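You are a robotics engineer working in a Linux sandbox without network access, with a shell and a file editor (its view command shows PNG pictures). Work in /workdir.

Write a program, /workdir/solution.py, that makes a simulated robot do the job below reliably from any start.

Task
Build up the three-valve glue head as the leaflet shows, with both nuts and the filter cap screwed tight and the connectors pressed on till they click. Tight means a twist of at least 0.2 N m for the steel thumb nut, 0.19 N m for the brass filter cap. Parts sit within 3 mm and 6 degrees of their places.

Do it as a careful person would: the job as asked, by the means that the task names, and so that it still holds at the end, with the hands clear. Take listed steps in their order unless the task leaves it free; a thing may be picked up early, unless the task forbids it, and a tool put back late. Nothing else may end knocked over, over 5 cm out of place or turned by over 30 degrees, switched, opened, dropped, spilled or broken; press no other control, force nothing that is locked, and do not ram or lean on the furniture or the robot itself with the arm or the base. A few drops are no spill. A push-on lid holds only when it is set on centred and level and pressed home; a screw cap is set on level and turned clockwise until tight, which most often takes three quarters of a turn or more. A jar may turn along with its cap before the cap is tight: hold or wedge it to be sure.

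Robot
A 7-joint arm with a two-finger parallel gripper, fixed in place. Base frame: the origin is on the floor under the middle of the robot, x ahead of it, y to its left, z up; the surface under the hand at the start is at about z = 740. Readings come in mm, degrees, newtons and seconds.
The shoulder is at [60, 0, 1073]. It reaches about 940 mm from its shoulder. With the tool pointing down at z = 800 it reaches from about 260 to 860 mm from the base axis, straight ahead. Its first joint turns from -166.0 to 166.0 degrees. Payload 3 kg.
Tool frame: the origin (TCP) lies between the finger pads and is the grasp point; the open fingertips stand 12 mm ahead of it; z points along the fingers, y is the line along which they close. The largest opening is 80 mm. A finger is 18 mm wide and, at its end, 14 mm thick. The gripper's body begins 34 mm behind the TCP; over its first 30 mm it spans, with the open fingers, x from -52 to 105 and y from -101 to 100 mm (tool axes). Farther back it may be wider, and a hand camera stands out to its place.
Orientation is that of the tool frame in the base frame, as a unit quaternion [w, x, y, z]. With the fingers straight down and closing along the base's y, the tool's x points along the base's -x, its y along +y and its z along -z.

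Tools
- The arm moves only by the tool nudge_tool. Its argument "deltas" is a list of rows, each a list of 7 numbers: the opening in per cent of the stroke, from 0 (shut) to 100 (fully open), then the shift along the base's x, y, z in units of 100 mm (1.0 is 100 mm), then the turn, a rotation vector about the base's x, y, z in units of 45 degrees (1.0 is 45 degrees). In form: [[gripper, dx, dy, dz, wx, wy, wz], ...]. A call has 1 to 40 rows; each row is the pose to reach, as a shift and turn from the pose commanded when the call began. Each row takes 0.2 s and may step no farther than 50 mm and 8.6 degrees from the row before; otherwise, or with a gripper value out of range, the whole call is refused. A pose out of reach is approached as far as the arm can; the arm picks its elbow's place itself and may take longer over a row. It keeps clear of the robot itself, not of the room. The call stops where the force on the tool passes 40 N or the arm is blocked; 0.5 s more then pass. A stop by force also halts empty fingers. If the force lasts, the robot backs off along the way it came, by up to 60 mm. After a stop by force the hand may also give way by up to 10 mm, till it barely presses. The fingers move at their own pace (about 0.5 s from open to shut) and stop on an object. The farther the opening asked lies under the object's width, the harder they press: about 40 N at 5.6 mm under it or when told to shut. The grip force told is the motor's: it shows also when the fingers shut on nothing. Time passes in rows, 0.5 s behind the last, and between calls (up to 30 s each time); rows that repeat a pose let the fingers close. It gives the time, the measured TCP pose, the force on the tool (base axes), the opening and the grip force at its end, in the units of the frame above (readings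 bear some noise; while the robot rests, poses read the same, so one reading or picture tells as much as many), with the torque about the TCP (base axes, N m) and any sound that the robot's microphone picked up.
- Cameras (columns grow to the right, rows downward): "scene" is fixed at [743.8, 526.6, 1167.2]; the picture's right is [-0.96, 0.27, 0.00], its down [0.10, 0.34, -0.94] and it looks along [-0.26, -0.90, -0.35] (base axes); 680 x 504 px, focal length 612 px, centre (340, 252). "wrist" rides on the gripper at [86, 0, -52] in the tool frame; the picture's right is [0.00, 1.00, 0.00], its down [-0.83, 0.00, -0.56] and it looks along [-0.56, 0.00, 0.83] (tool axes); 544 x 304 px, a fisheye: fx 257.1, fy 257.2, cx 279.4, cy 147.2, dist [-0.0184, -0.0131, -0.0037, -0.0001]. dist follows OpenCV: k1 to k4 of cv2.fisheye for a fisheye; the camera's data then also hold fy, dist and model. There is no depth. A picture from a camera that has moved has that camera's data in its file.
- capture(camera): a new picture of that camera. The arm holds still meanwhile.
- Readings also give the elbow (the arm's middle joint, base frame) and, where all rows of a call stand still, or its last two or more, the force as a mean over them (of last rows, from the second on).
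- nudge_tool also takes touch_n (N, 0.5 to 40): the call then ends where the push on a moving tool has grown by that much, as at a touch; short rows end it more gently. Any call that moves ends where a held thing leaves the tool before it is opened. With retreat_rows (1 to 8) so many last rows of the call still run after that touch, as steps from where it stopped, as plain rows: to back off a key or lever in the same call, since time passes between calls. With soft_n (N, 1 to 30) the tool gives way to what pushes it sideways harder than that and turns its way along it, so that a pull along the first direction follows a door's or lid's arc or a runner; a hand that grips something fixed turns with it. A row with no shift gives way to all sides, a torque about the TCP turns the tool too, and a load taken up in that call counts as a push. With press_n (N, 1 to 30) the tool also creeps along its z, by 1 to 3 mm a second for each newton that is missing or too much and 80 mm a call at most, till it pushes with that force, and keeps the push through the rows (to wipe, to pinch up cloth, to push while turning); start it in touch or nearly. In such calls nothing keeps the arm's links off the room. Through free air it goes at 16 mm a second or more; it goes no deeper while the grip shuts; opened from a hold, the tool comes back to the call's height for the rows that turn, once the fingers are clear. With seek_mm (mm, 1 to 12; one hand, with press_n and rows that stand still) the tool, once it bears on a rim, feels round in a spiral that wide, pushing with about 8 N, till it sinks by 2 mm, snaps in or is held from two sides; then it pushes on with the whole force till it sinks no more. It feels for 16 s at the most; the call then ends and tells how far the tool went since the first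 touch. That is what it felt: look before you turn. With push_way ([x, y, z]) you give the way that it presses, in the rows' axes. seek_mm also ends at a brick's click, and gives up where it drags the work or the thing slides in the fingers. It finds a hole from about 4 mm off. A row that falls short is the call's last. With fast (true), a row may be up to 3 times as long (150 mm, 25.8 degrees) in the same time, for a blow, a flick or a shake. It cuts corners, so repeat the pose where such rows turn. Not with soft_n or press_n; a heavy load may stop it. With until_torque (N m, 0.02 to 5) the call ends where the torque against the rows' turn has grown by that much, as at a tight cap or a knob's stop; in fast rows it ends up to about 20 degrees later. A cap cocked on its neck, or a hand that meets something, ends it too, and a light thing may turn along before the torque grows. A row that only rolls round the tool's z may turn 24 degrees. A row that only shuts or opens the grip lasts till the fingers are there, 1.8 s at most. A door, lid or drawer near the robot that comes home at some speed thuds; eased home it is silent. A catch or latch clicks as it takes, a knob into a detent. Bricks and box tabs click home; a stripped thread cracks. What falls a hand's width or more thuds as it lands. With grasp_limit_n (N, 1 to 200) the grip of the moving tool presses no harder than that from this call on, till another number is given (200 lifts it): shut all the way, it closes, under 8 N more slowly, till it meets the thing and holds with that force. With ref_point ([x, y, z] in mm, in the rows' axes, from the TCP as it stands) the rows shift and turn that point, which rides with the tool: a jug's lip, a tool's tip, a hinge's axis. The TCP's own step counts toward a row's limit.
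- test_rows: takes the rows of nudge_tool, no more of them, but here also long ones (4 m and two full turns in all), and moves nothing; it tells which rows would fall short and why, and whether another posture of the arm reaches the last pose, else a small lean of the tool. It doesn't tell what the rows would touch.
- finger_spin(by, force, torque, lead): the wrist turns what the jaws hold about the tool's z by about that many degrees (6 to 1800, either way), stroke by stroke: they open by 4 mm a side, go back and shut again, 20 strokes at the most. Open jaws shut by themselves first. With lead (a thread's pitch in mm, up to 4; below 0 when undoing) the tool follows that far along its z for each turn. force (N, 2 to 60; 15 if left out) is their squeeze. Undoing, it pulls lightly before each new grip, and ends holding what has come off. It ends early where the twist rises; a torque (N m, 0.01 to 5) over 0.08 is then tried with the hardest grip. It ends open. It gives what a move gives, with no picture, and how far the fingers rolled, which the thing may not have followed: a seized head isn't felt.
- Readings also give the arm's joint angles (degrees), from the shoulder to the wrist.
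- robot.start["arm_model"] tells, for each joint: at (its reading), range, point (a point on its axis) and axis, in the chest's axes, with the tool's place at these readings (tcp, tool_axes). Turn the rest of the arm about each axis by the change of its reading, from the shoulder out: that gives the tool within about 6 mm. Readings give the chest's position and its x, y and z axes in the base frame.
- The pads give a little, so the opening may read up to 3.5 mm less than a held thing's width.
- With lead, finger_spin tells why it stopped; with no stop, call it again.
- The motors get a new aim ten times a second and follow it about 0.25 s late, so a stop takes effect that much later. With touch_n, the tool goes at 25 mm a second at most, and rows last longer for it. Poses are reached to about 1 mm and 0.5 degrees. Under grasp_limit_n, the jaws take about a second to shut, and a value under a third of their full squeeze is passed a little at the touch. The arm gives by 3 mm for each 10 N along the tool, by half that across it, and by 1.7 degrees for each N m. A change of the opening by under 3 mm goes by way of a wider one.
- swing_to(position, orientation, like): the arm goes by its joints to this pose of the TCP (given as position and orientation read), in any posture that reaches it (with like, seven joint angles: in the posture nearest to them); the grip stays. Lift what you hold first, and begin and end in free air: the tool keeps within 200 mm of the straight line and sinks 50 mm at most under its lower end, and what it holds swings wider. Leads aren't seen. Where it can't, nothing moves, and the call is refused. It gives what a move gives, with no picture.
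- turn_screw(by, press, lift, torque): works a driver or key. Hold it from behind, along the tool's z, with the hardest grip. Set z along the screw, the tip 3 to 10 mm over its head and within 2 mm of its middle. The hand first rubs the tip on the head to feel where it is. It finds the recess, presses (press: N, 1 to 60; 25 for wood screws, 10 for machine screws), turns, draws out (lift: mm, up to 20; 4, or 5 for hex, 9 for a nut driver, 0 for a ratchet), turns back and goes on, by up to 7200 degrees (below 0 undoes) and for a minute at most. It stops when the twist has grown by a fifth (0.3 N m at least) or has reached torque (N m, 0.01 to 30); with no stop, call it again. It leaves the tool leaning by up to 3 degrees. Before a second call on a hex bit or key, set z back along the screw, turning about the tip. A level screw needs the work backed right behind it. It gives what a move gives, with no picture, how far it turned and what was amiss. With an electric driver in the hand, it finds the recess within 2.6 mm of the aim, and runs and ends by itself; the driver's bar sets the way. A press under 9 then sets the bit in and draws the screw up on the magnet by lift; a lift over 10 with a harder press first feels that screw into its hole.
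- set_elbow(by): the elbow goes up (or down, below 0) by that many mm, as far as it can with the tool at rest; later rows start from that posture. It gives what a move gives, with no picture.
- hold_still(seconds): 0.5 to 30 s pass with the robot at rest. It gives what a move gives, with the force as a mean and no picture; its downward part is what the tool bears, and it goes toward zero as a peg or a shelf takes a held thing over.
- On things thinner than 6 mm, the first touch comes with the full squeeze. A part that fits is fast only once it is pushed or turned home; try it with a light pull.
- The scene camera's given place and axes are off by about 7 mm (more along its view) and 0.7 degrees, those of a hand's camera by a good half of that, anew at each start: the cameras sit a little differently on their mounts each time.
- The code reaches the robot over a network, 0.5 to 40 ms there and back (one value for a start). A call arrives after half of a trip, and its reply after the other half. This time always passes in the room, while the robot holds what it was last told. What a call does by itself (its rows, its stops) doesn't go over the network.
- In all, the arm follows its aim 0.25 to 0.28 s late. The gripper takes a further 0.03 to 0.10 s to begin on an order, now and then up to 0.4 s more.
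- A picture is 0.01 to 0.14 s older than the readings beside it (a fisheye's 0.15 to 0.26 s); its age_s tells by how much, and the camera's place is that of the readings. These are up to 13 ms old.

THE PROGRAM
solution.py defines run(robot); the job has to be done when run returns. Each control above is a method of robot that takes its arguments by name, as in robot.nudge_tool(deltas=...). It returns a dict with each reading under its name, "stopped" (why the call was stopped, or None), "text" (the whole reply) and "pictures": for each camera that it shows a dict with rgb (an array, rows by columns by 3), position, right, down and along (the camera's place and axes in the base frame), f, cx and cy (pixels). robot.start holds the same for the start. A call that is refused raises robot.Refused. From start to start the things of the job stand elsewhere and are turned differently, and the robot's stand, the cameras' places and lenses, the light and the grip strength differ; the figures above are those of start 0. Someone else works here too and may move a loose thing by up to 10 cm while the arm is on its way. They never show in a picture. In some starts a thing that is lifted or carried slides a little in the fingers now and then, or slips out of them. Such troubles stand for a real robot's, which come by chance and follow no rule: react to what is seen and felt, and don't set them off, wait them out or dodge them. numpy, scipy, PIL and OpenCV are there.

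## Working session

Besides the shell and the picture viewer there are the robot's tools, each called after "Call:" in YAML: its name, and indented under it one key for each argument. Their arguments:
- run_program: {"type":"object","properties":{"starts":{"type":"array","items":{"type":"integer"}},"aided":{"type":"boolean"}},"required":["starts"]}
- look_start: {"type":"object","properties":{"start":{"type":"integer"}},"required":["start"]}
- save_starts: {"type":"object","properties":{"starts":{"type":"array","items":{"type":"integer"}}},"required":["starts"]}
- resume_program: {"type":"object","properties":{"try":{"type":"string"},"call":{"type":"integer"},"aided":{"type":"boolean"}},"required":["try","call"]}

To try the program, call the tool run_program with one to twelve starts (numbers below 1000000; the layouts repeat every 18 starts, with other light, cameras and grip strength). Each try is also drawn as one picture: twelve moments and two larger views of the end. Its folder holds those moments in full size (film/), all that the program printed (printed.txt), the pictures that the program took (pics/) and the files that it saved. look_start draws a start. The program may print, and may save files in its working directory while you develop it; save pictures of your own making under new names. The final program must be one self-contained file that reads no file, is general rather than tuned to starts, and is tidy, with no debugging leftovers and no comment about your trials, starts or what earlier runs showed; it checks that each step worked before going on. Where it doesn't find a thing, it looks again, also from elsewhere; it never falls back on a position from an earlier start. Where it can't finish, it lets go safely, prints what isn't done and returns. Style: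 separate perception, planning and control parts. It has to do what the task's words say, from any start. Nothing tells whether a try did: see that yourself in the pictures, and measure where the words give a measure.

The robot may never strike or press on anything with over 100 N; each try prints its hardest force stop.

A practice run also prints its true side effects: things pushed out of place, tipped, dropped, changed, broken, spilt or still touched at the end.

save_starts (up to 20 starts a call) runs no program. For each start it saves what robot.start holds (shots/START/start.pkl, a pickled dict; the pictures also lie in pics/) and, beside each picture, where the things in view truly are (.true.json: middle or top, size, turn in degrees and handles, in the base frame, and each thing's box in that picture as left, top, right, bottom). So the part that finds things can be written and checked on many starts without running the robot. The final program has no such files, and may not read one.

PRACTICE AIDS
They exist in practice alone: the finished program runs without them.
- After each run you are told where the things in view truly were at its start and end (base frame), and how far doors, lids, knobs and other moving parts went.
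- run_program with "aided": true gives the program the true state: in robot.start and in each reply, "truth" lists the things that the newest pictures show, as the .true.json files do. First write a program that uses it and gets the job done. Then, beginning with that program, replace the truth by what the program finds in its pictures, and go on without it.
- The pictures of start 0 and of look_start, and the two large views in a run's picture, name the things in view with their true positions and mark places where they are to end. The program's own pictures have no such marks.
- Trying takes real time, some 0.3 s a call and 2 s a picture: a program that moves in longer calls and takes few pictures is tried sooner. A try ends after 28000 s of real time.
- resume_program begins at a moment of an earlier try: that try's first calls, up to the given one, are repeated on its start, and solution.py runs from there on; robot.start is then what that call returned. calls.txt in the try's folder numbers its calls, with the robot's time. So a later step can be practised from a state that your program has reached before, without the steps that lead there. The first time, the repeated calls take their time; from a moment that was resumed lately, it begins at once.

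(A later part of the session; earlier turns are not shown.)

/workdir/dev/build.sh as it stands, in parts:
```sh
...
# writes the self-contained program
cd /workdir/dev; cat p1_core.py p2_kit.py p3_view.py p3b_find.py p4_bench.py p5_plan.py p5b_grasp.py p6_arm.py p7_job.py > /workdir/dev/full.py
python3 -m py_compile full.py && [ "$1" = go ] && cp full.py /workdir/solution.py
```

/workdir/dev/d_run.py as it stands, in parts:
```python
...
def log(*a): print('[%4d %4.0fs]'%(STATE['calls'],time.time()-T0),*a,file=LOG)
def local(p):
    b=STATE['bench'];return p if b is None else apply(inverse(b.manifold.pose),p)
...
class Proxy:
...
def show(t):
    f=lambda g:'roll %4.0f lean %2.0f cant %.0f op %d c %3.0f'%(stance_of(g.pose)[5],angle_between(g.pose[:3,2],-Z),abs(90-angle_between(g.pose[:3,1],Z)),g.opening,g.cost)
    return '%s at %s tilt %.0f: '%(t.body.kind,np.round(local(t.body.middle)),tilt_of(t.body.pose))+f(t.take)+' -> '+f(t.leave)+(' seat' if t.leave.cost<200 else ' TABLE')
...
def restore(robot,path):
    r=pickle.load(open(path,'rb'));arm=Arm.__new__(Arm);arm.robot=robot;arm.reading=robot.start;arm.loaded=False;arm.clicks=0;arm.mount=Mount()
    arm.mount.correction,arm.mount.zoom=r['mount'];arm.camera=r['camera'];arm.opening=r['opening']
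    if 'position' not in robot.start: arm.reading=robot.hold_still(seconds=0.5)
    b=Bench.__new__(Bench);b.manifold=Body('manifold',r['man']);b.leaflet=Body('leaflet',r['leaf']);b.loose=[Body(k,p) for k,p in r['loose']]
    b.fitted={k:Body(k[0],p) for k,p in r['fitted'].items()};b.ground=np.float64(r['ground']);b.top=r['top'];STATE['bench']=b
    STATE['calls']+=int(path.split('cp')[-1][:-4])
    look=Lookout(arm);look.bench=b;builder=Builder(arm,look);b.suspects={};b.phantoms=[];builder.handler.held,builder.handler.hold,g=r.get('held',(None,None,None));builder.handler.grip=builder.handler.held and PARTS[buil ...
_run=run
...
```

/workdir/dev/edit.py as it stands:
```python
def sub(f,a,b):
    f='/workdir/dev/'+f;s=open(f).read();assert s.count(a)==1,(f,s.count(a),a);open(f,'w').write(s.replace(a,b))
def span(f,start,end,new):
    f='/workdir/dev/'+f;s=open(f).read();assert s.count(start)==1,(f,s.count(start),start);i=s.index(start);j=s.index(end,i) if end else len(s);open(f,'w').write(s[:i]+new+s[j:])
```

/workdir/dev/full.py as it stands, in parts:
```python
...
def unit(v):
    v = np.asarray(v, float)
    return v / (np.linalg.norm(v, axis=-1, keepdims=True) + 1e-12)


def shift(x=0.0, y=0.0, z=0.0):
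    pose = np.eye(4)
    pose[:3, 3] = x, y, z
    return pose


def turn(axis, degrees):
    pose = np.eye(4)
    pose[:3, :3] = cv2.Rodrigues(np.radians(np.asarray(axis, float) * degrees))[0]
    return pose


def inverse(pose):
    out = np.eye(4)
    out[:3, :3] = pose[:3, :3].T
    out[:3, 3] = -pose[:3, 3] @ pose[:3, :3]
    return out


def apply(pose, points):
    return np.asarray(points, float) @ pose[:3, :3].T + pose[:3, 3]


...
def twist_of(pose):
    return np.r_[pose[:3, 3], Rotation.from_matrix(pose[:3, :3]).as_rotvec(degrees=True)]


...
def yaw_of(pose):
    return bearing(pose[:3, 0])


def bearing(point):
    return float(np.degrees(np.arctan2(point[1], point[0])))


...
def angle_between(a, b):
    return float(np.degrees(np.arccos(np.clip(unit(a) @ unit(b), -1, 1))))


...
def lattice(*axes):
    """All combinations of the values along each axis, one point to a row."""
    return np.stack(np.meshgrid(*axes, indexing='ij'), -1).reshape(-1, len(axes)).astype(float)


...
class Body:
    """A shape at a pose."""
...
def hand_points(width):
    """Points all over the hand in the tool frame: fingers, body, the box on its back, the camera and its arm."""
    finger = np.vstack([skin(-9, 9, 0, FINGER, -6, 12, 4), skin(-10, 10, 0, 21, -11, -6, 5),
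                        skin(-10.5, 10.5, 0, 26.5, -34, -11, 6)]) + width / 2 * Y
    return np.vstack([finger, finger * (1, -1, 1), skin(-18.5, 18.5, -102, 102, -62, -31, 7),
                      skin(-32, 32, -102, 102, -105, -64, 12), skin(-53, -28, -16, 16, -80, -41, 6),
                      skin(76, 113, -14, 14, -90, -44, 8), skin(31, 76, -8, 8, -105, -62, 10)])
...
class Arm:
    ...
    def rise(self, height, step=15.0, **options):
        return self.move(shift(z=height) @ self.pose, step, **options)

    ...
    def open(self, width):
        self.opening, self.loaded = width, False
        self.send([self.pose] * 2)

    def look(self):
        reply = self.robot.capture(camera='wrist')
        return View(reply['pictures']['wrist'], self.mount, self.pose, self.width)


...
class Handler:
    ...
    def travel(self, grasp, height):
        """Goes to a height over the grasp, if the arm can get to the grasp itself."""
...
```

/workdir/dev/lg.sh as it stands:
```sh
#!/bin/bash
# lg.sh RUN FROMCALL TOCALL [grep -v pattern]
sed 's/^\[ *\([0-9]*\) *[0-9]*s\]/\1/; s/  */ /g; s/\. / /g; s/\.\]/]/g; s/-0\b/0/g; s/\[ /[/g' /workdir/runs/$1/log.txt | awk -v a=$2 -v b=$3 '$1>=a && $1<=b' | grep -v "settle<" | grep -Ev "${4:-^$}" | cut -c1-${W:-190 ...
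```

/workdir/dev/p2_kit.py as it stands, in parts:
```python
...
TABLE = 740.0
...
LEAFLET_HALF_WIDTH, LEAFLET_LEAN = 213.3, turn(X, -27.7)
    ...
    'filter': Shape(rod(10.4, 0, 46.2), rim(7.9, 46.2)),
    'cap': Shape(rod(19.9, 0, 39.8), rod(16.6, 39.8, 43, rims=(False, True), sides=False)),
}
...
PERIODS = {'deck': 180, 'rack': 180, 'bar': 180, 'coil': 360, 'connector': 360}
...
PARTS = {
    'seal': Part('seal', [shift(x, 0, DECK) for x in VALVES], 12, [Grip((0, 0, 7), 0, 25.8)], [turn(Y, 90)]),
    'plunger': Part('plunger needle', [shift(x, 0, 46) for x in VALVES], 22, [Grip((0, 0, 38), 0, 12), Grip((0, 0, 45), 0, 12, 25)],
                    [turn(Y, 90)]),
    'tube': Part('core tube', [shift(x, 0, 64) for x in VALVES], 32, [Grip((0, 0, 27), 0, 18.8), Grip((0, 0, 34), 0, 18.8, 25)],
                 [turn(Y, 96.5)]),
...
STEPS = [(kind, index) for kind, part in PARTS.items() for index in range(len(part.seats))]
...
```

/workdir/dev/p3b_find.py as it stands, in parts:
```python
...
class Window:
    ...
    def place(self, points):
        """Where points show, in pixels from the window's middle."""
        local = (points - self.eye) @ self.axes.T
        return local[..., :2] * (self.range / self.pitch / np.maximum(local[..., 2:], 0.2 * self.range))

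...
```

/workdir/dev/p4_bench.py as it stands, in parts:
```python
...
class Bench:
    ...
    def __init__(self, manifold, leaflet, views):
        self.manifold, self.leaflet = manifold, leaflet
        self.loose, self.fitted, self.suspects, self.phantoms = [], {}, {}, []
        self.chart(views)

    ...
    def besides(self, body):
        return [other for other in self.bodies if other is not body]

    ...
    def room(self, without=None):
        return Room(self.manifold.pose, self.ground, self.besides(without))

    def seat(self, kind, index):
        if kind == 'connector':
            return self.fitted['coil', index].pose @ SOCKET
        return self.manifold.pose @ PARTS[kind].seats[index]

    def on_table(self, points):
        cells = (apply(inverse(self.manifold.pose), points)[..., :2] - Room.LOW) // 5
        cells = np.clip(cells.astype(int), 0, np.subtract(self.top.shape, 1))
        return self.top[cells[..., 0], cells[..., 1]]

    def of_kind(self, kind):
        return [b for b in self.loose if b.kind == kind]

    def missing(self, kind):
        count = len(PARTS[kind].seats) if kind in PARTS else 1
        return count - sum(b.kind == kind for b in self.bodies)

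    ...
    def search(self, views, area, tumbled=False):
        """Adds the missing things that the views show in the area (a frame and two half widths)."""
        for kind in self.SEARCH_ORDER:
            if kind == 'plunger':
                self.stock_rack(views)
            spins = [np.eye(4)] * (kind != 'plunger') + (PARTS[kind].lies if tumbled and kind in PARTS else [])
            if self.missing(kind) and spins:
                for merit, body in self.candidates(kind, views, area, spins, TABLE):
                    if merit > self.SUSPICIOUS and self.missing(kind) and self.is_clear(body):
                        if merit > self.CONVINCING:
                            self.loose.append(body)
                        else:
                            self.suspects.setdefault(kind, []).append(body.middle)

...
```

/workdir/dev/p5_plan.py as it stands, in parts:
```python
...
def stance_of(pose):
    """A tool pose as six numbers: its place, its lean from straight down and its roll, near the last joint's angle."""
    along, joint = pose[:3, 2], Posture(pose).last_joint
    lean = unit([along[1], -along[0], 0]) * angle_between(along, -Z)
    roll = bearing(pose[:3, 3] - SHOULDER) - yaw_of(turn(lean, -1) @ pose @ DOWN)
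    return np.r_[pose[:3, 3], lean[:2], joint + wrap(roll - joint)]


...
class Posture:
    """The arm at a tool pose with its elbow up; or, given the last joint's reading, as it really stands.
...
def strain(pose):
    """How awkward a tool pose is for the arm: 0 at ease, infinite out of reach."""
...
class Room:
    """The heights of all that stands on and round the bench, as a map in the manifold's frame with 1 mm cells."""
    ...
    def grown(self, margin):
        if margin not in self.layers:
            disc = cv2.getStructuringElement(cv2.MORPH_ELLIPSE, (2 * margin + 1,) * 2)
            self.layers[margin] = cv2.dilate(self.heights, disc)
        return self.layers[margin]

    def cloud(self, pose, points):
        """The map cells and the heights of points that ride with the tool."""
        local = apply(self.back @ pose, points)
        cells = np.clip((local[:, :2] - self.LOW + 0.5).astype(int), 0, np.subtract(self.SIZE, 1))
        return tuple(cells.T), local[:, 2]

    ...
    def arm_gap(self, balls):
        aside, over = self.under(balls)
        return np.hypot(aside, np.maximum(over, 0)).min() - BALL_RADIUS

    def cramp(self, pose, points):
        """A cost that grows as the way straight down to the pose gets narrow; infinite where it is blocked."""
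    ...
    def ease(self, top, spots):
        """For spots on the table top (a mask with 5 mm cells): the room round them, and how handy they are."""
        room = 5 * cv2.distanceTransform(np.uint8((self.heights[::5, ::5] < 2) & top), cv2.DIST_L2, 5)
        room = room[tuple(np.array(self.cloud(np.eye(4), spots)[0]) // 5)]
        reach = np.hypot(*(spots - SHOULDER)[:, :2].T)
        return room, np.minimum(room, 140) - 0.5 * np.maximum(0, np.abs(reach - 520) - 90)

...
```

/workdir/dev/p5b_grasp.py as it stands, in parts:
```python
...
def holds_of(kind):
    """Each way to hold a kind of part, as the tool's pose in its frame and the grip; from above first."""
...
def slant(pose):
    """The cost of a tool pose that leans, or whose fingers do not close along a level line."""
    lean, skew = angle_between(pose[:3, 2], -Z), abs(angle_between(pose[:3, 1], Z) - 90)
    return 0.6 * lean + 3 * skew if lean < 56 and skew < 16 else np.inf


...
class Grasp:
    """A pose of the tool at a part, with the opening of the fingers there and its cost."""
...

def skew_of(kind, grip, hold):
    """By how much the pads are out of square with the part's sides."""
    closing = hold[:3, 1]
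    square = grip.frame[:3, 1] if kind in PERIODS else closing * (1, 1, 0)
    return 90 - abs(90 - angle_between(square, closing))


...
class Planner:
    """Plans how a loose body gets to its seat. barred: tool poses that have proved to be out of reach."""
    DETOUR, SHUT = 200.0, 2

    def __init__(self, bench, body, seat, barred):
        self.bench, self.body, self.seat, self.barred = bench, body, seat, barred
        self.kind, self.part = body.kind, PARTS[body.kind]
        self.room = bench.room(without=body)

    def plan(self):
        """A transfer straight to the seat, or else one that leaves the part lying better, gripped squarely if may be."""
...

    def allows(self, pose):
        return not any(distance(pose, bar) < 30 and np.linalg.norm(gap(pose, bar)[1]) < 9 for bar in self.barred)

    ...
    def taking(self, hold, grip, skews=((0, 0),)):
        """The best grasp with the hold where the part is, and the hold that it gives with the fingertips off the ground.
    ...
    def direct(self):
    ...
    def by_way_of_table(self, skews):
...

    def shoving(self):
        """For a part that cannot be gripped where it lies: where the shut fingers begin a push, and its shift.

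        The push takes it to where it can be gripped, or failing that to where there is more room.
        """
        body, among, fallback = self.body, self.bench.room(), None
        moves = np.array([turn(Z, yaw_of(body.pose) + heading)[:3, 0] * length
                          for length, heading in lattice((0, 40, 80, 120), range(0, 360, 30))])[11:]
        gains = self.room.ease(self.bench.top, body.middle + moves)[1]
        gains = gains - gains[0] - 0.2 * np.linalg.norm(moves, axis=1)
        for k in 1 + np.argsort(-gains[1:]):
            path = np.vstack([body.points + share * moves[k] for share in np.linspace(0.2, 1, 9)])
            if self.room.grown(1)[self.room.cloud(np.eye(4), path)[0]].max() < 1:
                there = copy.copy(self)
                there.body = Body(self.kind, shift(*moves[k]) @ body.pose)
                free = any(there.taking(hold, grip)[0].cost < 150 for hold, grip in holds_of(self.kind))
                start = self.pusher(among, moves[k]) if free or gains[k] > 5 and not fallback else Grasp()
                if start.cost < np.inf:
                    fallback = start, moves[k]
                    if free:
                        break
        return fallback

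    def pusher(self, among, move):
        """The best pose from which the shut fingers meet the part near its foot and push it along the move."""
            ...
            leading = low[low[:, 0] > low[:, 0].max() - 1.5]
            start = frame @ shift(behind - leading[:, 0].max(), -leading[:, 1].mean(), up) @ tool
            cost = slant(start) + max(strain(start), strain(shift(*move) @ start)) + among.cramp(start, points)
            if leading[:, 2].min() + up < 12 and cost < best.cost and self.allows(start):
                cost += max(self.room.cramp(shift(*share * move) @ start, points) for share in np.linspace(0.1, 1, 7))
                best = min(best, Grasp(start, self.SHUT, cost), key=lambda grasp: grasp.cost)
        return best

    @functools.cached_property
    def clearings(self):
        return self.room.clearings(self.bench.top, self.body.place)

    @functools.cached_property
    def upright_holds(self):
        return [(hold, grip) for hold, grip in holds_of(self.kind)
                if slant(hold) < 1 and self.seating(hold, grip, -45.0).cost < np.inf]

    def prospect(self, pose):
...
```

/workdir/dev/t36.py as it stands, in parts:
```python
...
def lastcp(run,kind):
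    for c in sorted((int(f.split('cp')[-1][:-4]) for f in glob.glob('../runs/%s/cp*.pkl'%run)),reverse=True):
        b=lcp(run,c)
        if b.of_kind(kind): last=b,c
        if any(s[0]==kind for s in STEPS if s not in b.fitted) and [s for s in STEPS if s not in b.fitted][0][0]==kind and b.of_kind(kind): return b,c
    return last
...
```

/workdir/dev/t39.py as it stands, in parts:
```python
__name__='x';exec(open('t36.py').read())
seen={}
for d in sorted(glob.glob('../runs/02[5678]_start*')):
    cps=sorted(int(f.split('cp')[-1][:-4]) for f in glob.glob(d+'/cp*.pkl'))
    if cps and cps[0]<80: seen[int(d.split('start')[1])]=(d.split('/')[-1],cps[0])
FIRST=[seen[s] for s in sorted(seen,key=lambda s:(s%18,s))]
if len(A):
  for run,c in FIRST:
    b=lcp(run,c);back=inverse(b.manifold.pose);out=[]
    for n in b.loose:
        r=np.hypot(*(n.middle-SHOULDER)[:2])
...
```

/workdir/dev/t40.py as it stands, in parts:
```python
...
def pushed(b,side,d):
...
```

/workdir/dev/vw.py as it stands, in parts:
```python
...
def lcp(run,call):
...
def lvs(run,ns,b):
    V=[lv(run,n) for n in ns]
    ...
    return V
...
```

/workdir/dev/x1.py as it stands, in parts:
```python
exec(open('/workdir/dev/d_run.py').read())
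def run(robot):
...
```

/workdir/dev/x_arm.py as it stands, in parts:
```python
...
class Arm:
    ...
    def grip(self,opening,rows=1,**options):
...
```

```bash
cd /workdir/dev; cat > t44.py <<'E'
import sys;sys.argv=sys.argv[:1];exec(open('t40.py').read())
b,c=lastcp('028_start33','seal');n=b.of_kind('seal')[-1];rad=bearing(n.middle-SHOULDER)
bb=pushed(b,-1,18);room=bb.room(n)
print([round(angle_between(h[:3,2],-Z)*np.sign(h[0,2])) for h,g in holds_of('seal')])
for lean in (30,35,40,45):
    row=[]
    for yaw in np.arange(-45,-9,5):
        pose=shift(*n.place+7*Z)@turn(Z,rad+yaw)@turn(Y,-lean)@DOWN@turn(Z,180)@shift(z=-BITE)
        pts=hand_points(34);lift=max(0,TABLE+1-apply(pose,pts)[:,2].min());pose=shift(z=lift)@pose
        cells,h=room.cloud(pose,pts);m=max([-1]+[m for m in (0,1,2,4,6) if not (room.grown(m)[cells]>h).any()])
        row.append('%d: s%.0f m%d a%.0f'%(yaw,Posture(pose).stretch,m,room.arm_gap(Posture(pose).balls)))
    print(lean,' | '.join(row))
E
python3 t44.py
```

```text
[0, 5, -5, 10, -10, 15, -15, 20, -20, 25, -25, 30, -30, 35, -35, 40, -40, 45, -45, 50, -50, 55, -55, 60, -60, 65, -65, 70, -70, 75, -75, 80, -80, 85, -85, 90, -90, 95, -95, 100, -100, 105, -105, 110, -110, 115, -115, 120, -120, 125, -125, 130, -130, 135, -135, 140, -140, 145, -145, 150, -150, 155, -155, 160, -160, 165, -165, 170, -170, 175, -175, 180]
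30 -45: s736 m-1 a42 | -40: s731 m-1 a37 | -35: s727 m-1 a36 | -30: s723 m-1 a35 | -25: s720 m-1 a33 | -20: s718 m-1 a34 | -15: s716 m-1 a35 | -10: s715 m-1 a38
35 -45: s731 m0 a24 | -40: s725 m-1 a19 | -35: s721 m-1 a16 | -30: s717 m-1 a16 | -25: s715 m-1 a13 | -20: s712 m-1 a12 | -15: s710 m-1 a12 | -10: s708 m-1 a15
40 -45: s726 m1 a6 | -40: s720 m-1 a2 | -35: s717 m-1 a3 | -30: s714 m-1 a-2 | -25: s712 m-1 a-4 | -20: s709 m-1 a-7 | -15: s706 m-1 a-9 | -10: s704 m-1 a-7
45 -45: s723 m2 a-8 | -40: s719 m1 a-7 | -35: s716 m-1 a-9 | -30: s711 m-1 a-15 | -25: s707 m-1 a-21 | -20: s704 m-1 a-27 | -15: s702 m-1 a-29 | -10: s701 m-1 a-27
```

```bash
cd /workdir/dev; cat >> t44.py <<'E'
for lean,yaw in ((35,-30),(40,-35)):
    pose=shift(*n.place+7*Z)@turn(Z,rad+yaw)@turn(Y,-lean)@DOWN@turn(Z,180)@shift(z=-BITE)
    lift=max(0,TABLE+1-apply(pose,pts)[:,2].min());pose=shift(z=lift)@pose
    cells,h=room.cloud(pose,pts);bad=room.grown(0)[cells]>h
    print(np.c_[pts[bad],apply(inverse(bb.leaflet.pose)@pose,pts[bad]),room.grown(0)[cells][bad]].round()[::max(1,bad.sum()//8)])
E
python3 t44.py | tail -20
```

```text
[0, 5, -5, 10, -10, 15, -15, 20, -20, 25, -25, 30, -30, 35, -35, 40, -40, 45, -45, 50, -50, 55, -55, 60, -60, 65, -65, 70, -70, 75, -75, 80, -80, 85, -85, 90, -90, 95, -95, 100, -100, 105, -105, 110, -110, 115, -115, 120, -120, 125, -125, 130, -130, 135, -135, 140, -140, 145, -145, 150, -150, 155, -155, 160, -160, 165, -165, 170, -170, 175, -175, 180]
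30 -45: s736 m-1 a42 | -40: s731 m-1 a37 | -35: s727 m-1 a36 | -30: s723 m-1 a35 | -25: s720 m-1 a33 | -20: s718 m-1 a34 | -15: s716 m-1 a35 | -10: s715 m-1 a38
35 -45: s731 m0 a24 | -40: s725 m-1 a19 | -35: s721 m-1 a16 | -30: s717 m-1 a16 | -25: s715 m-1 a13 | -20: s712 m-1 a12 | -15: s710 m-1 a12 | -10: s708 m-1 a15
40 -45: s726 m1 a6 | -40: s720 m-1 a2 | -35: s717 m-1 a3 | -30: s714 m-1 a-2 | -25: s712 m-1 a-4 | -20: s709 m-1 a-7 | -15: s706 m-1 a-9 | -10: s704 m-1 a-7
45 -45: s723 m2 a-8 | -40: s719 m1 a-7 | -35: s716 m-1 a-9 | -30: s711 m-1 a-15 | -25: s707 m-1 a-21 | -20: s704 m-1 a-27 | -15: s702 m-1 a-29 | -10: s701 m-1 a-27
[[  -2.   38.   -6. -214.   19.   20.   37.]
 [   6.   38.  -11. -214.   23.   28.   43.]
 [  10.   38.   -8. -214.   27.   29.   52.]
 [  -5.   38.  -11. -214.   14.   22.   25.]
 [   0.   38.  -11. -214.   18.   25.   35.]
 [   5.   38.  -11. -214.   22.   28.   43.]
 [   5.   44.  -11. -208.   22.   28.   42.]
 [  10.   38.  -11. -213.   26.   31.   50.]
 [  10.   44.  -11. -208.   26.   31.   50.]]
[[  10.   38.   -6. -214.   24.   27.   46.]
 [   5.   44.  -11. -210.   17.   28.   32.]
 [  10.   44.  -11. -209.   21.   31.   38.]]
```

```bash
cd /workdir/dev; ./lg.sh 028_start35 372 470 "follow<|open<|raise_el|view v|rise<" | cut -c1-170 | head -50; ls ../runs/028_start35/cp* | tr '\n' ' ' | sed 's/..\/runs\/028_start35\///g'
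```

```text
374 refit on_seat<seek bar share 0.24 [0.3 0 0.7 0.7 -1 0.5] (no truth near)
384 confirm review<examine<look_ cap [153 171 22] True 0.84(0.68) 
384 confirm review<examine<look_ rack [-236 42 14] True 0.58(0.64) 0.35(0.46) 0.39(0.47) 0.52(0.54) 0.47(0.48) 
384 confirm review<examine<look_ connector [233 37 12] True 0.54(0.58) 0.38(0.58) 0.34(0.56) 0.33(0.46) truth-seen [0.2 -1.3 0.3] tilt 0 dyaw 1
384 confirm review<examine<look_ nut [215 92 8] True 0.55(0.68) 
384 confirm review<examine<look_ filter [-20 -93 23] True 0.55(0.56) truth-seen [0 0.3 0.1] tilt 0 dyaw 0
384 candidates bar [('0.50', array([24., 59., 5]), 0), ('0.39', array([15., 57., 5]), 0), ('0.37', array([34., 61., 5]), 0), ('0.33', array([5., 55., 5]), 0)]
393 confirm review<examine<free_ cap [154 172 22] True 0.81(0.66) 
393 confirm review<examine<free_ connector [233 37 12] True 0.55(0.60) 0.37(0.56) 0.33(0.51) 0.33(0.47) truth-seen [0.4 -1.4 0.3] tilt 0 dyaw 1
393 confirm review<examine<free_ nut [215 93 8] True 0.62(0.68) 
393 confirm review<examine<free_ filter [-20 -93 23] True 0.59(0.61) truth-seen [0.2 0.7 0.1] tilt 0 dyaw 0
393 confirm review<examine<free_ bar [24 60 5] True 0.52(0.47) 0.26(0.28) 0.31(0.30) 0.31(0.30) 0.24(0.24) truth-seen [0.1 -1.9 3.1] tilt 164 dyaw 0
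393 SHOVE None
393 TROUBLE bar 0 the hand could not get round it as it lay
394 CHECKPOINT bar 0
403 confirm review<examine<look_ cap [153 171 22] True 0.75(0.61) 
403 confirm review<examine<look_ connector [233 37 12] True 0.56(0.60) 0.37(0.56) 0.32(0.51) 0.34(0.47) truth-seen [0.2 -1.6 0.3] tilt 0 dyaw 0
403 confirm review<examine<look_ nut [215 93 8] True 0.55(0.61) 
403 confirm review<examine<look_ filter [-20 -93 23] True 0.53(0.56) truth-seen [0.1 0.3 0.1] tilt 0 dyaw 0
403 candidates bar [('0.58', array([24., 59., 5]), 0), ('0.43', array([-9., 53., 5]), 0), ('0.40', array([14., 57., 5]), 0), ('0.38', array([32., 61., 5]), 0)]
412 confirm review<examine<free_ cap [153 171 22] True 0.76(0.62) 
412 confirm review<examine<free_ connector [233 37 12] True 0.59(0.64) 0.40(0.60) 0.34(0.54) 0.36(0.50) truth-seen [0.1 -1.2 0.3] tilt 0 dyaw -1
412 confirm review<examine<free_ nut [215 93 8] True 0.57(0.61) 
412 confirm review<examine<free_ filter [-20 -93 23] True 0.59(0.60) truth-seen [0.3 0.3 0.1] tilt 0 dyaw 0
412 confirm review<examine<free_ bar [24 60 5] True 0.54(0.49) 0.28(0.30) 0.36(0.35) 0.37(0.36) 0.31(0.31) truth-seen [0 -1.8 3.1] tilt 164 dyaw 0
412 SHOVE None
412 TROUBLE bar 0 the hand could not get round it as it lay
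413 CHECKPOINT bar 0
422 confirm review<examine<look_ cap [153 171 22] True 0.79(0.64) 
422 confirm review<examine<look_ connector [233 37 12] True 0.58(0.63) 0.39(0.58) 0.33(0.52) 0.34(0.48) truth-seen [0.2 -1.3 0.3] tilt 0 dyaw 0
422 confirm review<examine<look_ nut [215 92 8] True 0.61(0.68) 
422 confirm review<examine<look_ filter [-20 -93 23] True 0.50(0.53) truth-seen [0.2 0.2 0.1] tilt 0 dyaw 0
422 candidates bar [('0.58', array([24., 59., 5]), 0), ('0.43', array([-8., 53., 5]), 0), ('0.41', array([14., 57., 5]), 0), ('0.40', array([33., 61., 5]), 0)]
431 confirm review<examine<free_ cap [154 171 22] True 0.77(0.62) 
431 confirm review<examine<free_ connector [234 37 12] True 0.56(0.61) 0.37(0.56) 0.31(0.49) 0.34(0.47) truth-seen [0.4 -1.3 0.3] tilt 0 dyaw -1
431 confirm review<examine<free_ nut [215 93 8] True 0.54(0.58) 
431 confirm review<examine<free_ filter [-20 -93 23] True 0.55(0.58) truth-seen [0.1 0.5 0.1] tilt 0 dyaw 0
431 confirm review<examine<free_ bar [23 60 5] True 0.54(0.48) 0.27(0.29) 0.36(0.35) 0.37(0.36) 0.32(0.31) truth-seen [0.2 -2.1 3.1] tilt 164 dyaw 0
431 SHOVE None
431 TROUBLE bar 0 the hand could not get round it as it lay
432 CHECKPOINT bar 0
441 confirm review<examine<look_ cap [154 171 22] True 0.77(0.63) 
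441 confirm review<examine<look_ connector [234 37 12] True 0.57(0.64) 0.40(0.60) 0.34(0.53) 0.35(0.50) truth-seen [0.5 -1.3 0.3] tilt 0 dyaw -1
441 confirm review<examine<look_ nut [216 93 8] True 0.61(0.67) 
441 confirm review<examine<look_ filter [-20 -93 23] True 0.50(0.53) truth-seen [0.3 0 0.1] tilt 0 dyaw 0
441 candidates bar [('0.57', array([24., 59., 5]), 0), ('0.44', array([-9., 53., 5]), 0), ('0.41', array([14., 58., 5]), 0), ('0.40', array([33., 61., 5]), 0)]
450 confirm review<examine<free_ cap [154 173 22] True 0.81(0.66) 
450 confirm review<examine<free_ connector [233 37 12] True 0.52(0.58) 0.35(0.55) 0.31(0.49) 0.33(0.46) truth-seen [0.2 -1.2 0.3] tilt 0 dyaw 0
450 confirm review<examine<free_ nut [215 93 8] True 0.55(0.61) 
450 confirm review<examine<free_ filter [-21 -93 23] True 0.63(0.65) truth-seen [0.7 -1 0.1] tilt 0 dyaw 0
cp113.pkl cp128.pkl cp139.pkl cp168.pkl cp188.pkl cp211.pkl cp233.pkl cp259.pkl cp285.pkl cp305.pkl cp329.pkl cp350.pkl cp363.pkl cp394.pkl cp413.pkl cp432.pkl cp451.pkl cp470.pkl cp489.pkl cp508.pkl cp527.pkl cp546.pkl cp565.pkl cp67.pkl cp93.pkl 
```

```bash
cd /workdir/dev; grep "view v" ../runs/028_start35/log.txt | awk '$2>=360 && $2<=393' | cut -c1-60 | tr '\n' ';' | sed 's/  */ /g'; W=150 ./lg.sh 028_start35 350 366 | grep -v "view v"; n=$(grep "view v" ../runs/028_start35/log.txt | awk '$2>=385 && $2<=393' | grep -o "v[0-9][0-9][0-9]" | tr -d v | sed 's/^0*//'); SC=1.25 H=0 C=2 RAW=1 python3 vw.py 028_start35 $n
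```

```text
[ 367 822s] view v061 view<circle<seek;[ 370 824s] view v062 view<circle<seek;[ 374 826s] view v063 view<circle<seek;[ 378 829s] view v064 view<circle<examine<look_for<seek;[ 381 831s] view v065 view<circle<examine<look_for<seek;[ 384 833s] view v066 view<circle<examine<look_for<seek;[ 387 861s] view v067 view<circle<examine<free_up<choose;[ 390 863s] view v068 view<circle<examine<free_up<choose;[ 393 865s] view v069 view<circle<examine<free_up<choose;350 refit on_seat<inspect<seat coil share 0.64 [1.4 0.6 0.4 0 0.6 0.8] truth-seen [-1.1 0.4 0.4] tilt 0 dyaw 0
350 CHECKPOINT bar 0
350 PLAN bar at [61 130 5] tilt 0: roll -31 lean 0 cant 0 op 40 c 0 -> roll -90 lean 0 cant 0 op 32 c 2 seat
352 follow<travel<take n17 p[60.1 128.2 72.4] q3 12 q7 -25 F[0 0 0] Tz 0.03 w 41.9 g 0 t 529 
353 follow<travel<take n3 p[61.7 130.1 63.2] q3 12 q7 -25 F[0 1 0] Tz 0.00 w 41.9 g 0 t 530 
354 open<take n2 p[61.6 129.7 63 ] q3 12 q7 -25 F[0 0 0] Tz 0.01 w 39.5 g 0 t 531 
355 confirm take bar [61 130 5] True 0.86(0.78) 0.58(0.56) 0.65(0.58) 0.52(0.52) 0.50(0.47) truth-seen [-1 0.8 0.1] tilt 0 dyaw 0
356 approach<take n6 p[61.8 130.3 18.7] q3 11 q7 -25 F[0 0 0] Tz 0.03 w 39.5 g 0 t 535 {'touch_n': 8} 
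357 move<approach<take n3 p[61 129.9 14.1] q3 11 q7 -24 F[0 0 0] Tz 0.01 w 39.5 g 0 t 536 {'touch_n': 8} 
358 squeeze<take n2 p[61 129.9 13.9] q3 11 q7 -24 F[0 0 0] Tz 0.00 w 24.0 g 27 t 538 {'grasp_limit_n': 35.0} 
359 move<rise<lift n3 p[61.6 130.8 23 ] q3 11 q7 -24 F[1 0 -1] Tz 0.00 w 24.0 g 27 t 539 {'touch_n': 15} 
361 follow<travel<seat n16 p[1.6 4.9 150.1] q3 28 q7 -76 F[-2 -2 -1] Tz 0.03 w 0.0 g 21 t 542 stopped in row 16: the held thing left the tool
361 TROUBLE bar 0 the part slipped out of the fingers
362 open<withdraw n2 p[1.6 4.8 149.6] q3 28 q7 -76 F[0 0 0] Tz 0.03 w 8.1 g 0 t 544 
363 move<rise<withdraw n4 p[1.6 4.1 189.4] q3 30 q7 -78 F[0 0 0] Tz 0.04 w 8.1 g 0 t 545 
363 CHECKPOINT bar 0
364 raise_elbow<view<circle<seek n0 p[1.5 4.2 189.4] q3 30 q7 -78 F[0 0 0] Tz 0.01 w 8.1 g 0 t 546 {'by': 200} out of reach, approached as far as the 
366 follow<view<circle<seek n10 p[6.8 -10.8 225.9] q3 24 q7 -26 F[0 0 0] Tz 0.00 w 9.9 g 0 t 548 
```

View /workdir/view/m.png

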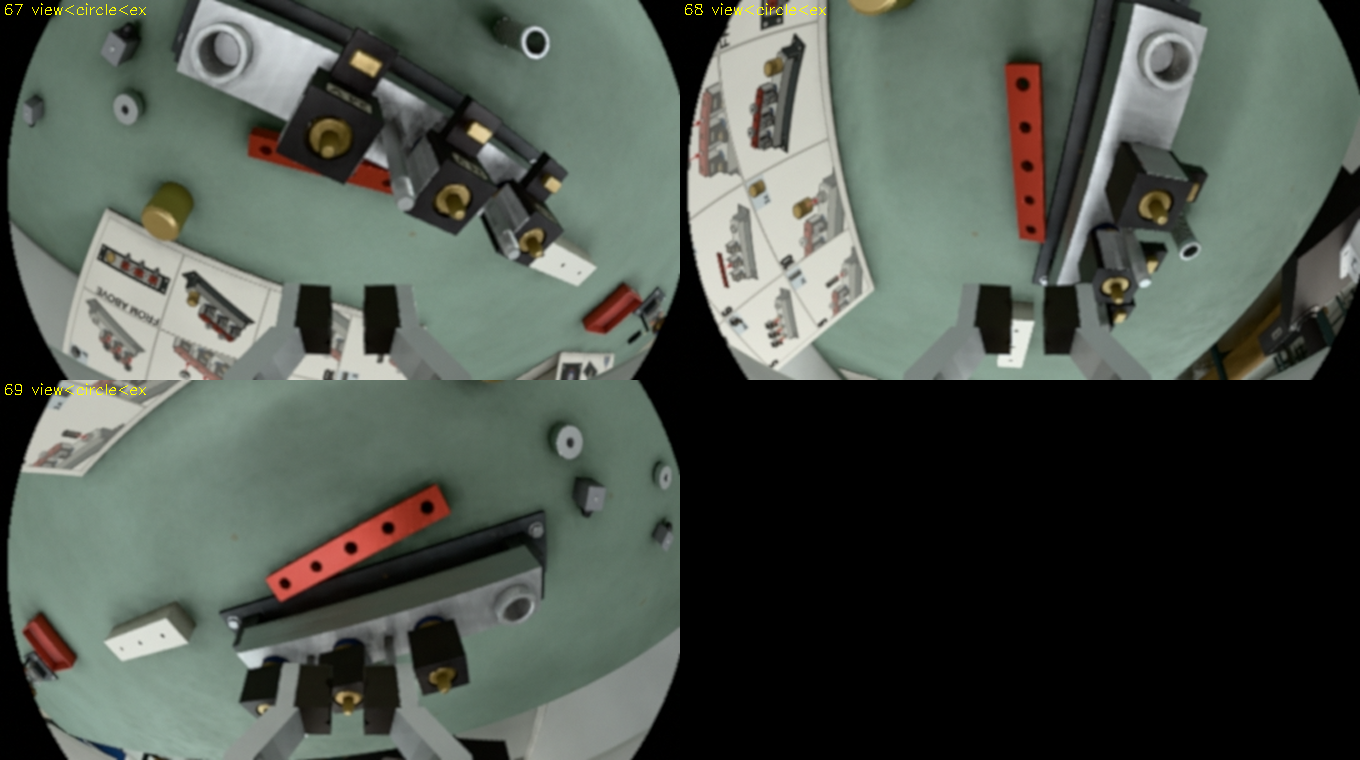

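```bash
cd /workdir/dev; cat > t45.py <<'E'
import sys;sys.argv=sys.argv[:1];exec(open('t40.py').read())
b=lcp('028_start35',363);V=lvs('028_start35',[67,68,69],b);b.search(V,(b.manifold.pose,170,170),True);n=b.of_kind('bar')[0];back=inverse(b.manifold.pose)
print(twist_of(back@n.pose));P=Planner(b,n,b.seat('bar',0),[]);among=b.room()
moves = np.array([turn(Z, yaw_of(n.pose) + heading)[:3, 0] * length for length, heading in lattice((40, 80, 120), range(0, 360, 30))])
for m in moves:
    path = np.vstack([n.points + share * m for share in np.linspace(0.2, 1, 9)])
    if P.room.grown(1)[P.room.cloud(np.eye(4), path)[0]].max() < 1:
        t0=time.time();g=P.pusher(among,m);print((back[:3,:3]@m).round(),g.cost,g.pose is not None and stance_of(g.pose).round(),'%.1f'%(time.time()-t0))
E
python3 t45.py
```

```text
[  23.45   60.09   -0.      0.     -0.   -169.  ]
[30. 26.  0.] inf False 0.3
[13. 38.  0.] inf False 0.3
[-8. 39. -0.] inf False 0.3
[-26.  30.  -0.] inf False 0.3
[60. 52.  0.] inf False 0.3
[26. 76.  0.] inf False 0.3
[-15.  79.  -0.] inf False 0.3
[-52.  60.  -0.] inf False 0.3
[-76.  26.  -0.] inf False 0.6
[-23. 118.  -0.] inf False 0.3
[-79.  91.  -0.] inf False 0.3
[-113.   39.   -0.] inf False 0.4
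```

```bash
cd /workdir/dev; python3 - <<'E'
from edit import *
# ---- planner
span('p5b_grasp.py','    def shoving(self):','    @functools.cached_property\n    def clearings','''    def within_grasp(self, limit=np.inf):
        return any(self.taking(hold, grip, skews)[0].cost < limit for skews in self.skews for hold, grip in holds_of(self.kind))

    def supposing(self, bodies=None, pose=None):
        """A planner for the part among other bodies, or at another pose."""
        other = copy.copy(self)
        other.body = self.body if pose is None else Body(self.kind, pose)
        other.room = self.room if bodies is None else Room(self.room.frame, self.bench.ground, bodies)
        return other

    def hindrance(self):
        """A loose part, or else the leaflet, that is in the hand's way; None if it is not for them that it cannot grip."""
        bench, middle = self.bench, self.body.middle
        near = [b for b in bench.besides(self.body) if b in bench.loose and b.kind not in ('rack', 'plunger')
                and np.linalg.norm(b.middle - middle) < 260]
        near = sorted(near, key=lambda b: np.linalg.norm(b.middle - middle))
        rest, culprit = [b for b in bench.besides(self.body) if b not in near], None
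        if not self.supposing(rest).within_grasp():
            leafless = [b for b in rest if b is not bench.leaflet]
            return bench.leaflet if self.supposing(leafless).within_grasp() else None
        while near and not culprit:
            rest.append(near.pop(0))
            culprit = None if self.supposing(rest).within_grasp() else rest[-1]
        return culprit

    def easing(self):
        """A push that takes the leaflet's near corner back and inward, as long as the leaflet stays about in its place."""
        leaflet = self.bench.leaflet
        side = np.sign(apply(inverse(leaflet.pose), self.body.middle)[0])
        shove = Shove(leaflet, leaflet.pose[:3, :3] @ (-20 * side, 32, 0),
                      apply(leaflet.pose, (side * (LEAFLET_HALF_WIDTH - 25), 0, 0)))
        stays = np.linalg.norm(apply(shove.course()[-1], leaflet.shape.middle) - self.bench.leaflet_home) < 42
        return shove if stays and self.aim(shove, self.bench.room(), self.bench.room(without=leaflet)) else None

    def shoving(self):
        """A push that takes the part to where it can be gripped, or failing that to where there is more room."""
        body, among, fallback = self.body, self.bench.room(), None
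        ends = (0, -62, 62) if self.kind == 'bar' else (0,)
        shoves = [Shove(body, (body.pose @ turn(Z, heading))[:3, 0] if self.kind == 'bar' else turn(Z, heading)[:3, 0], None)
                  for heading in ()]
        shoves = [Shove(body, turn(Z, yaw_of(body.pose) + heading)[:3, 0] * length, body.middle + end * body.pose[:3, 0])
                  for length, heading, end in lattice((40, 80, 120), range(0, 360, 30), ends)]
        goals = [body.middle] + [apply(shove.course()[-1], body.shape.middle) for shove in shoves]
        gains = self.room.ease(self.bench.top, np.array(goals))[1]
        gains = gains[1:] - gains[0] - [0.2 * np.linalg.norm(shove.move) for shove in shoves]
        for gain, shove in sorted(zip(gains, shoves), key=lambda option: -option[0]):
            rubs = [np.count_nonzero(self.room.grown(1)[self.room.cloud(pose @ inverse(body.pose), body.points)[0]] > 1)
                    for pose in [body.pose, *shove.course()]]
            if max(rubs) <= rubs[0] and not rubs[-1] and self.aim(shove, among, self.room):
                if self.supposing(pose=shove.course()[-1]).within_grasp(150):
                    return shove
                fallback = fallback or (shove if gain > 5 else None)
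        return fallback

    def aim(self, shove, among, without):
        """Chooses the pose from which the shut fingers begin the push. False if there is none.

        among, without: the room with the body that is pushed, and without it.
        """
        points, square = hand_points(Shove.OPENING), yaw_of(self.room.frame) - yaw_of(shove.frame)
        for lean, cant, yaw in lattice(sorted(range(-54, 55, 6), key=abs), (0, 15, -15), range(0, 360, 15)):
            tool = turn(Z, square + yaw) @ turn(Y, lean) @ turn(X, cant) @ DOWN
            hand = apply(tool, points)
            up = 4.5 - hand[:, 2].min()
            low = hand[hand[:, 2] + up < shove.height]
            leading = low[low[:, 0] > low[:, 0].max() - 1.5]
            start = shove.frame @ shift(-Shove.RUN_UP - leading[:, 0].max(), -leading[:, 1].mean(), up) @ tool
            cost = slant(start) + among.cramp(start, points) if leading[:, 2].min() + up < 12 else np.inf
            if cost < shove.start.cost and self.allows(start):
                way = [shift(*share * shove.move) @ start for share in np.linspace(0.1, 1, 7)]
                cost += max(strain(start), strain(way[-1])) + max(without.cramp(pose, points) for pose in way)
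                shove.start = min(shove.start, Grasp(start, Shove.OPENING, cost), key=lambda grasp: grasp.cost)
        return shove.start.cost < np.inf

''')
sub('p5b_grasp.py','''        shoves = [Shove(body, (body.pose @ turn(Z, heading))[:3, 0] if self.kind == 'bar' else turn(Z, heading)[:3, 0], None)
                  for heading in ()]
''','')
sub('p5b_grasp.py','def skew_of(kind','''class Shove:
    """A push of a body along the table with the shut fingers, on the line through a point."""
    OPENING, RUN_UP = 2, 7.0

    def __init__(self, body, move, through):
        self.body, self.move, self.start = body, move, Grasp()
        line = shift(*through[:2], TABLE) @ turn(Z, bearing(move))
        points = apply(inverse(line), body.points)
        ahead = points[np.abs(points[:, 1]) < 15]
        self.frame, self.height = line @ shift(ahead[:, 0].min()), min(points[:, 2].max(), 50)

    def course(self, move=None):
        """The poses through which the body slides and turns as the fingers go by the move, or as planned."""
        step = (self.move if move is None else move) * (1, 1, 0)
        step = unit(step) * max(0.0, np.linalg.norm(step) - self.RUN_UP) / 8
        shape, contact, poses = self.body.shape, self.frame[:3, 3], [self.body.pose]
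        for _ in range(8):
            lever = (contact - apply(poses[-1], shape.middle)) * (1, 1, 0)
            spin = np.degrees(np.cross(lever, step)[2] / (lever @ lever + (0.55 * shape.radius) ** 2))
            poses.append(shift(*contact + step) @ turn(Z, spin) @ shift(*-contact) @ poses[-1])
            contact = contact + step
        return poses[1:]


def skew_of(kind''')
span('p5b_grasp.py','    DETOUR, SHUT = 200.0, 2','    def allows','''    DETOUR = 200.0

    def __init__(self, bench, body, seat, barred):
        self.bench, self.body, self.seat, self.barred = bench, body, seat, barred
        self.kind, self.part = body.kind, PARTS[body.kind]
        self.room = bench.room(without=body)
        yaws = (0, 10, -10, 20, -20) if self.kind in PERIODS else (0,)
        self.skews = [lattice(yaws, cants) for cants in ((0,), (5, -5, 10, -10, 15, -15))]

    def plan(self):
        """A transfer straight to the seat, or else one that leaves the part lying better."""
        best = self.direct()
        return best if best.body else self.aside()

    def aside(self):
        """A transfer to a clearing, gripped squarely if may be."""
        best = self.by_way_of_table(self.skews[0])
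        return best if best.body else self.by_way_of_table(self.skews[1])

''')
# ---- bench
sub('p4_bench.py','''        self.manifold, self.leaflet = manifold, leaflet
''','''        self.manifold, self.leaflet, self.leaflet_home = manifold, leaflet, leaflet.middle
''')
sub('p4_bench.py','''        if kind == 'connector':
            return self.fitted''','''        if kind == 'connector' and ('coil', index) in self.fitted:
            return self.fitted''')
sub('p4_bench.py','''    def on_table(self, points):''','''    def built_up_to(self, kind):
        """What will stand on the bench for good when the turn has come for the kind."""
        earlier = itertools.takewhile(lambda step: step[0] != kind, STEPS)
        return [self.manifold, self.leaflet, *self.of_kind('rack'), *[Body(step[0], self.seat(*step)) for step in earlier]]

    def add(self, body):
        """Counts the body as loose, and strikes from the map the patch that it made there while it was unknown."""
        cells = lattice(*map(range, self.top.shape)) * 5 + Room.LOW
        near = np.linalg.norm(cells - apply(inverse(self.manifold.pose), body.middle)[:2], axis=1) < body.shape.radius + 35
        self.ground[near.reshape(self.top.shape) & self.top] = 0
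        self.loose.append(body)

    def on_table(self, points):''')
sub('p4_bench.py','''                        if merit > self.CONVINCING:
                            self.loose.append(body)''','''                        if merit > self.CONVINCING:
                            self.add(body)''')
sub('p4_bench.py',"            if self.missing(kind) and spins:","            if views and spins and self.missing(kind):")
sub('p2_kit.py',"rod(16.6, 39.8, 43, rims=(False, True), sides=False)),","rod(16.6, 39.8, 43, rims=(False, True), sides=False), rim(16, 0, face=-1)),")
sub('vw.py',"b.suspects={};","b.suspects={};b.leaflet_home=b.leaflet.middle;")
sub('d_run.py',"b.suspects={};","b.suspects={};b.leaflet_home=b.leaflet.middle;")
E
cat > t45.py <<'E'
import sys;sys.argv=sys.argv[:1];exec(open('t40.py').read())
def sh(s,b):
    back=inverse(b.manifold.pose)
    return s and ('move',(back[:3,:3]@s.move).round(),'at',apply(back,s.frame[:3,3]).round(),'start',stance_of(s.start.pose)[3:].round(),round(s.start.cost),'ends',twist_of(back@s.course()[-1])[[0,1,5]].round())
b=lcp('028_start35',363);V=lvs('028_start35',[67,68,69],b);b.search(V,(b.manifold.pose,170,170),True);n=b.of_kind('bar')[0]
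P=Planner(b,n,b.seat('bar',0),[])
t0=time.time();h=P.hindrance();print(h and h.kind,time.time()-t0);print(sh(P.shoving(),b),time.time()-t0)
b,c=lastcp('028_start33','seal');n=b.of_kind('seal')[-1];P=Planner(b,n,b.seat('seal',2),[])
t0=time.time();h=P.hindrance();print(h and h.kind,time.time()-t0);s=P.easing();print(sh(s,b),twist_of(inverse(b.manifold.pose)@b.leaflet.pose).round(),time.time()-t0)
for f in (.6,.75,1):
    bb=copy.copy(b);bb.leaflet=Body('leaflet',s.course(s.move*f)[-1]);print(f,show(Planner(bb,n,b.seat('seal',2),[]).plan(),b))
E
python3 t45.py
```

```text
None 6.7934794425964355
None 14.31480622291565
leaflet 3.7286384105682373
('move', array([24., 29., -0.]), 'at', array([-174.,  244.,    0.]), 'start', array([ -17.,  -17., -121.]), 14, 'ends', array([ 36., 242., -10.])) [ 18. 228.   0.   0.   0.  -7.] 4.1692214012146
0.6 roll -142 lean 35 cant  5 op 35 c 125 -> roll  -89 lean 35 cant  0 op 43 c 236 grip [0. 0. 7.] skew 5
0.75 roll -154 lean 35 cant  0 op 42 c 122 -> roll   39 lean 35 cant  0 op 34 c  26 grip [0. 0. 7.] skew 0
1 roll -154 lean 35 cant  0 op 42 c 106 -> roll   39 lean 35 cant  0 op 34 c  26 grip [0. 0. 7.] skew 0
```

```bash
cd /workdir/dev; cat > t46.py <<'E'
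exec(open('t45.py').read().split('t0=')[0])
back=inverse(b.manifold.pose);body=n;among=b.room()
for length, heading, end in lattice((40,80), range(0, 360, 30), (0,-62,62)):
    s=Shove(body, turn(Z, yaw_of(body.pose) + heading)[:3, 0] * length, body.middle + end * body.pose[:3, 0])
    rubs = [np.count_nonzero(P.room.grown(1)[P.room.cloud(pose @ inverse(body.pose), body.points)[0]] > 1) for pose in [body.pose, *s.course()]]
    if max(rubs)<=rubs[0]+8: print((back[:3,:3]@s.move)[:2].round(),apply(back,s.frame[:3,3])[:2].round(),rubs,P.aim(s,among,P.room),round(min(s.start.cost,999)))
E
python3 t46.py
```

```text
[ 38. -13.] [39. 88.] [np.int64(17), np.int64(7), np.int64(0), np.int64(0), np.int64(0), np.int64(0), np.int64(0), np.int64(5), np.int64(23)] True 10
[39.  8.] [-54.  45.] [np.int64(17), np.int64(13), np.int64(9), np.int64(7), np.int64(0), np.int64(0), np.int64(0), np.int64(0), np.int64(0)] False 999
[39.  8.] [-54.  45.] [np.int64(17), np.int64(13), np.int64(9), np.int64(7), np.int64(0), np.int64(0), np.int64(0), np.int64(0), np.int64(0)] False 999
[39.  8.] [-54.  45.] [np.int64(17), np.int64(13), np.int64(9), np.int64(7), np.int64(0), np.int64(0), np.int64(0), np.int64(0), np.int64(0)] False 999
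[30. 26.] [-13.  28.] [np.int64(17), np.int64(5), np.int64(0), np.int64(0), np.int64(0), np.int64(0), np.int64(0), np.int64(0), np.int64(0)] False 999
[30. 26.] [-53.  35.] [np.int64(17), np.int64(5), np.int64(0), np.int64(0), np.int64(0), np.int64(0), np.int64(0), np.int64(0), np.int64(0)] False 999
[13. 38.] [16. 40.] [np.int64(17), np.int64(0), np.int64(0), np.int64(0), np.int64(0), np.int64(0), np.int64(0), np.int64(0), np.int64(0)] False 999
[13. 38.] [-44.  31.] [np.int64(17), np.int64(0), np.int64(0), np.int64(0), np.int64(0), np.int64(0), np.int64(0), np.int64(0), np.int64(0)] False 999
[-8. 39.] [26. 48.] [np.int64(17), np.int64(0), np.int64(0), np.int64(0), np.int64(0), np.int64(0), np.int64(0), np.int64(0), np.int64(0)] False 999
[-8. 39.] [-35.  37.] [np.int64(17), np.int64(0), np.int64(0), np.int64(0), np.int64(0), np.int64(0), np.int64(0), np.int64(0), np.int64(0)] False 999
[-26.  30.] [38. 44.] [np.int64(17), np.int64(5), np.int64(0), np.int64(0), np.int64(0), np.int64(0), np.int64(0), np.int64(0), np.int64(0)] False 999
[-26.  30.] [-24.  32.] [np.int64(17), np.int64(0), np.int64(0), np.int64(0), np.int64(0), np.int64(0), np.int64(0), np.int64(0), np.int64(0)] False 999
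[-38.  13.] [69. 44.] [np.int64(17), np.int64(11), np.int64(5), np.int64(0), np.int64(0), np.int64(0), np.int64(0), np.int64(0), np.int64(0)] False 999
[-38.  13.] [ 8. 33.] [np.int64(17), np.int64(0), np.int64(0), np.int64(0), np.int64(0), np.int64(0), np.int64(0), np.int64(0), np.int64(0)] False 999
[79. 15.] [-54.  45.] [np.int64(17), np.int64(9), np.int64(0), np.int64(0), np.int64(0), np.int64(0), np.int64(0), np.int64(0), np.int64(0)] False 999
[79. 15.] [-54.  45.] [np.int64(17), np.int64(9), np.int64(0), np.int64(0), np.int64(0), np.int64(0), np.int64(0), np.int64(0), np.int64(0)] False 999
[79. 15.] [-54.  45.] [np.int64(17), np.int64(9), np.int64(0), np.int64(0), np.int64(0), np.int64(0), np.int64(0), np.int64(0), np.int64(0)] False 999
[60. 52.] [-13.  28.] [np.int64(17), np.int64(0), np.int64(0), np.int64(0), np.int64(0), np.int64(0), np.int64(0), np.int64(0), np.int64(0)] False 999
[60. 52.] [-53.  35.] [np.int64(17), np.int64(0), np.int64(0), np.int64(0), np.int64(0), np.int64(0), np.int64(0), np.int64(0), np.int64(0)] False 999
[26. 76.] [16. 40.] [np.int64(17), np.int64(0), np.int64(0), np.int64(0), np.int64(0), np.int64(0), np.int64(0), np.int64(0), np.int64(0)] False 999
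[26. 76.] [-44.  31.] [np.int64(17), np.int64(0), np.int64(0), np.int64(0), np.int64(0), np.int64(0), np.int64(0), np.int64(0), np.int64(0)] False 999
[-15.  79.] [26. 48.] [np.int64(17), np.int64(0), np.int64(0), np.int64(0), np.int64(0), np.int64(0), np.int64(0), np.int64(0), np.int64(0)] False 999
[-15.  79.] [-35.  37.] [np.int64(17), np.int64(0), np.int64(0), np.int64(0), np.int64(0), np.int64(0), np.int64(0), np.int64(7), np.int64(9)] False 999
[-52.  60.] [38. 44.] [np.int64(17), np.int64(0), np.int64(0), np.int64(0), np.int64(0), np.int64(0), np.int64(0), np.int64(0), np.int64(0)] False 999
[-52.  60.] [-24.  32.] [np.int64(17), np.int64(0), np.int64(0), np.int64(0), np.int64(0), np.int64(0), np.int64(9), np.int64(13), np.int64(17)] False 999
[-76.  26.] [69. 44.] [np.int64(17), np.int64(5), np.int64(0), np.int64(0), np.int64(0), np.int64(0), np.int64(0), np.int64(0), np.int64(0)] False 999
```

```bash
cd /workdir/dev; cat > x1.py <<'E'
exec(open('/workdir/dev/d_run.py').read())
def run(robot):
    B=restore(Proxy(robot),'/workdir/runs/028_start35/cp394.pkl');arm,h,b=B.arm,B.handler,B.bench
    M=b.manifold.pose
    def T(name): return [(np.round(local(t['centre']),1),t['tilt'],round(t['yaw'])) for t in STATE['truth'] if name in t['name']]
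    for name,spot,top,move,lean,yaw,f in (('bar',(80,75),12,(0,40),0,90,5),('nut',(215,92),16,(40,0),0,90,4),('connector',(233,37),25,(40,-10),30,90,4),('cap',(153,171),43,(30,0),0,90,4)):
        opts=[M@shift(*spot,top)@turn(Z,yaw+k)@turn(Y,lean*s)@DOWN for k in (0,180) for s in (1,-1)]
        opts=[shift(*(p[:3,3]-apply(p,(9*np.sign(-p[2,0]) if lean else 0,0,12))))@p for p in opts]
        start=min(opts,key=lambda p:strain(p)+b.room().cramp(shift(z=8)@p,hand_points(2)))
        log(name,stance_of(start),strain(start),b.room().cramp(shift(z=8)@start,hand_points(2)))
        h.travel(Grasp(start,2),50);arm.open(2);arm.look();log(T(name))
        arm.move(shift(z=6)@start,10);arm.move(shift(z=-5)@start,1.5,touch_n=2)
        arm.move(shift(*M[:3,:2]@move)@arm.pose,4,press_n=f,push_way=[0,0,-1])
        arm.rise(60,rest=1);arm.look();log(T(name))
E
```

```text
(no output)
```

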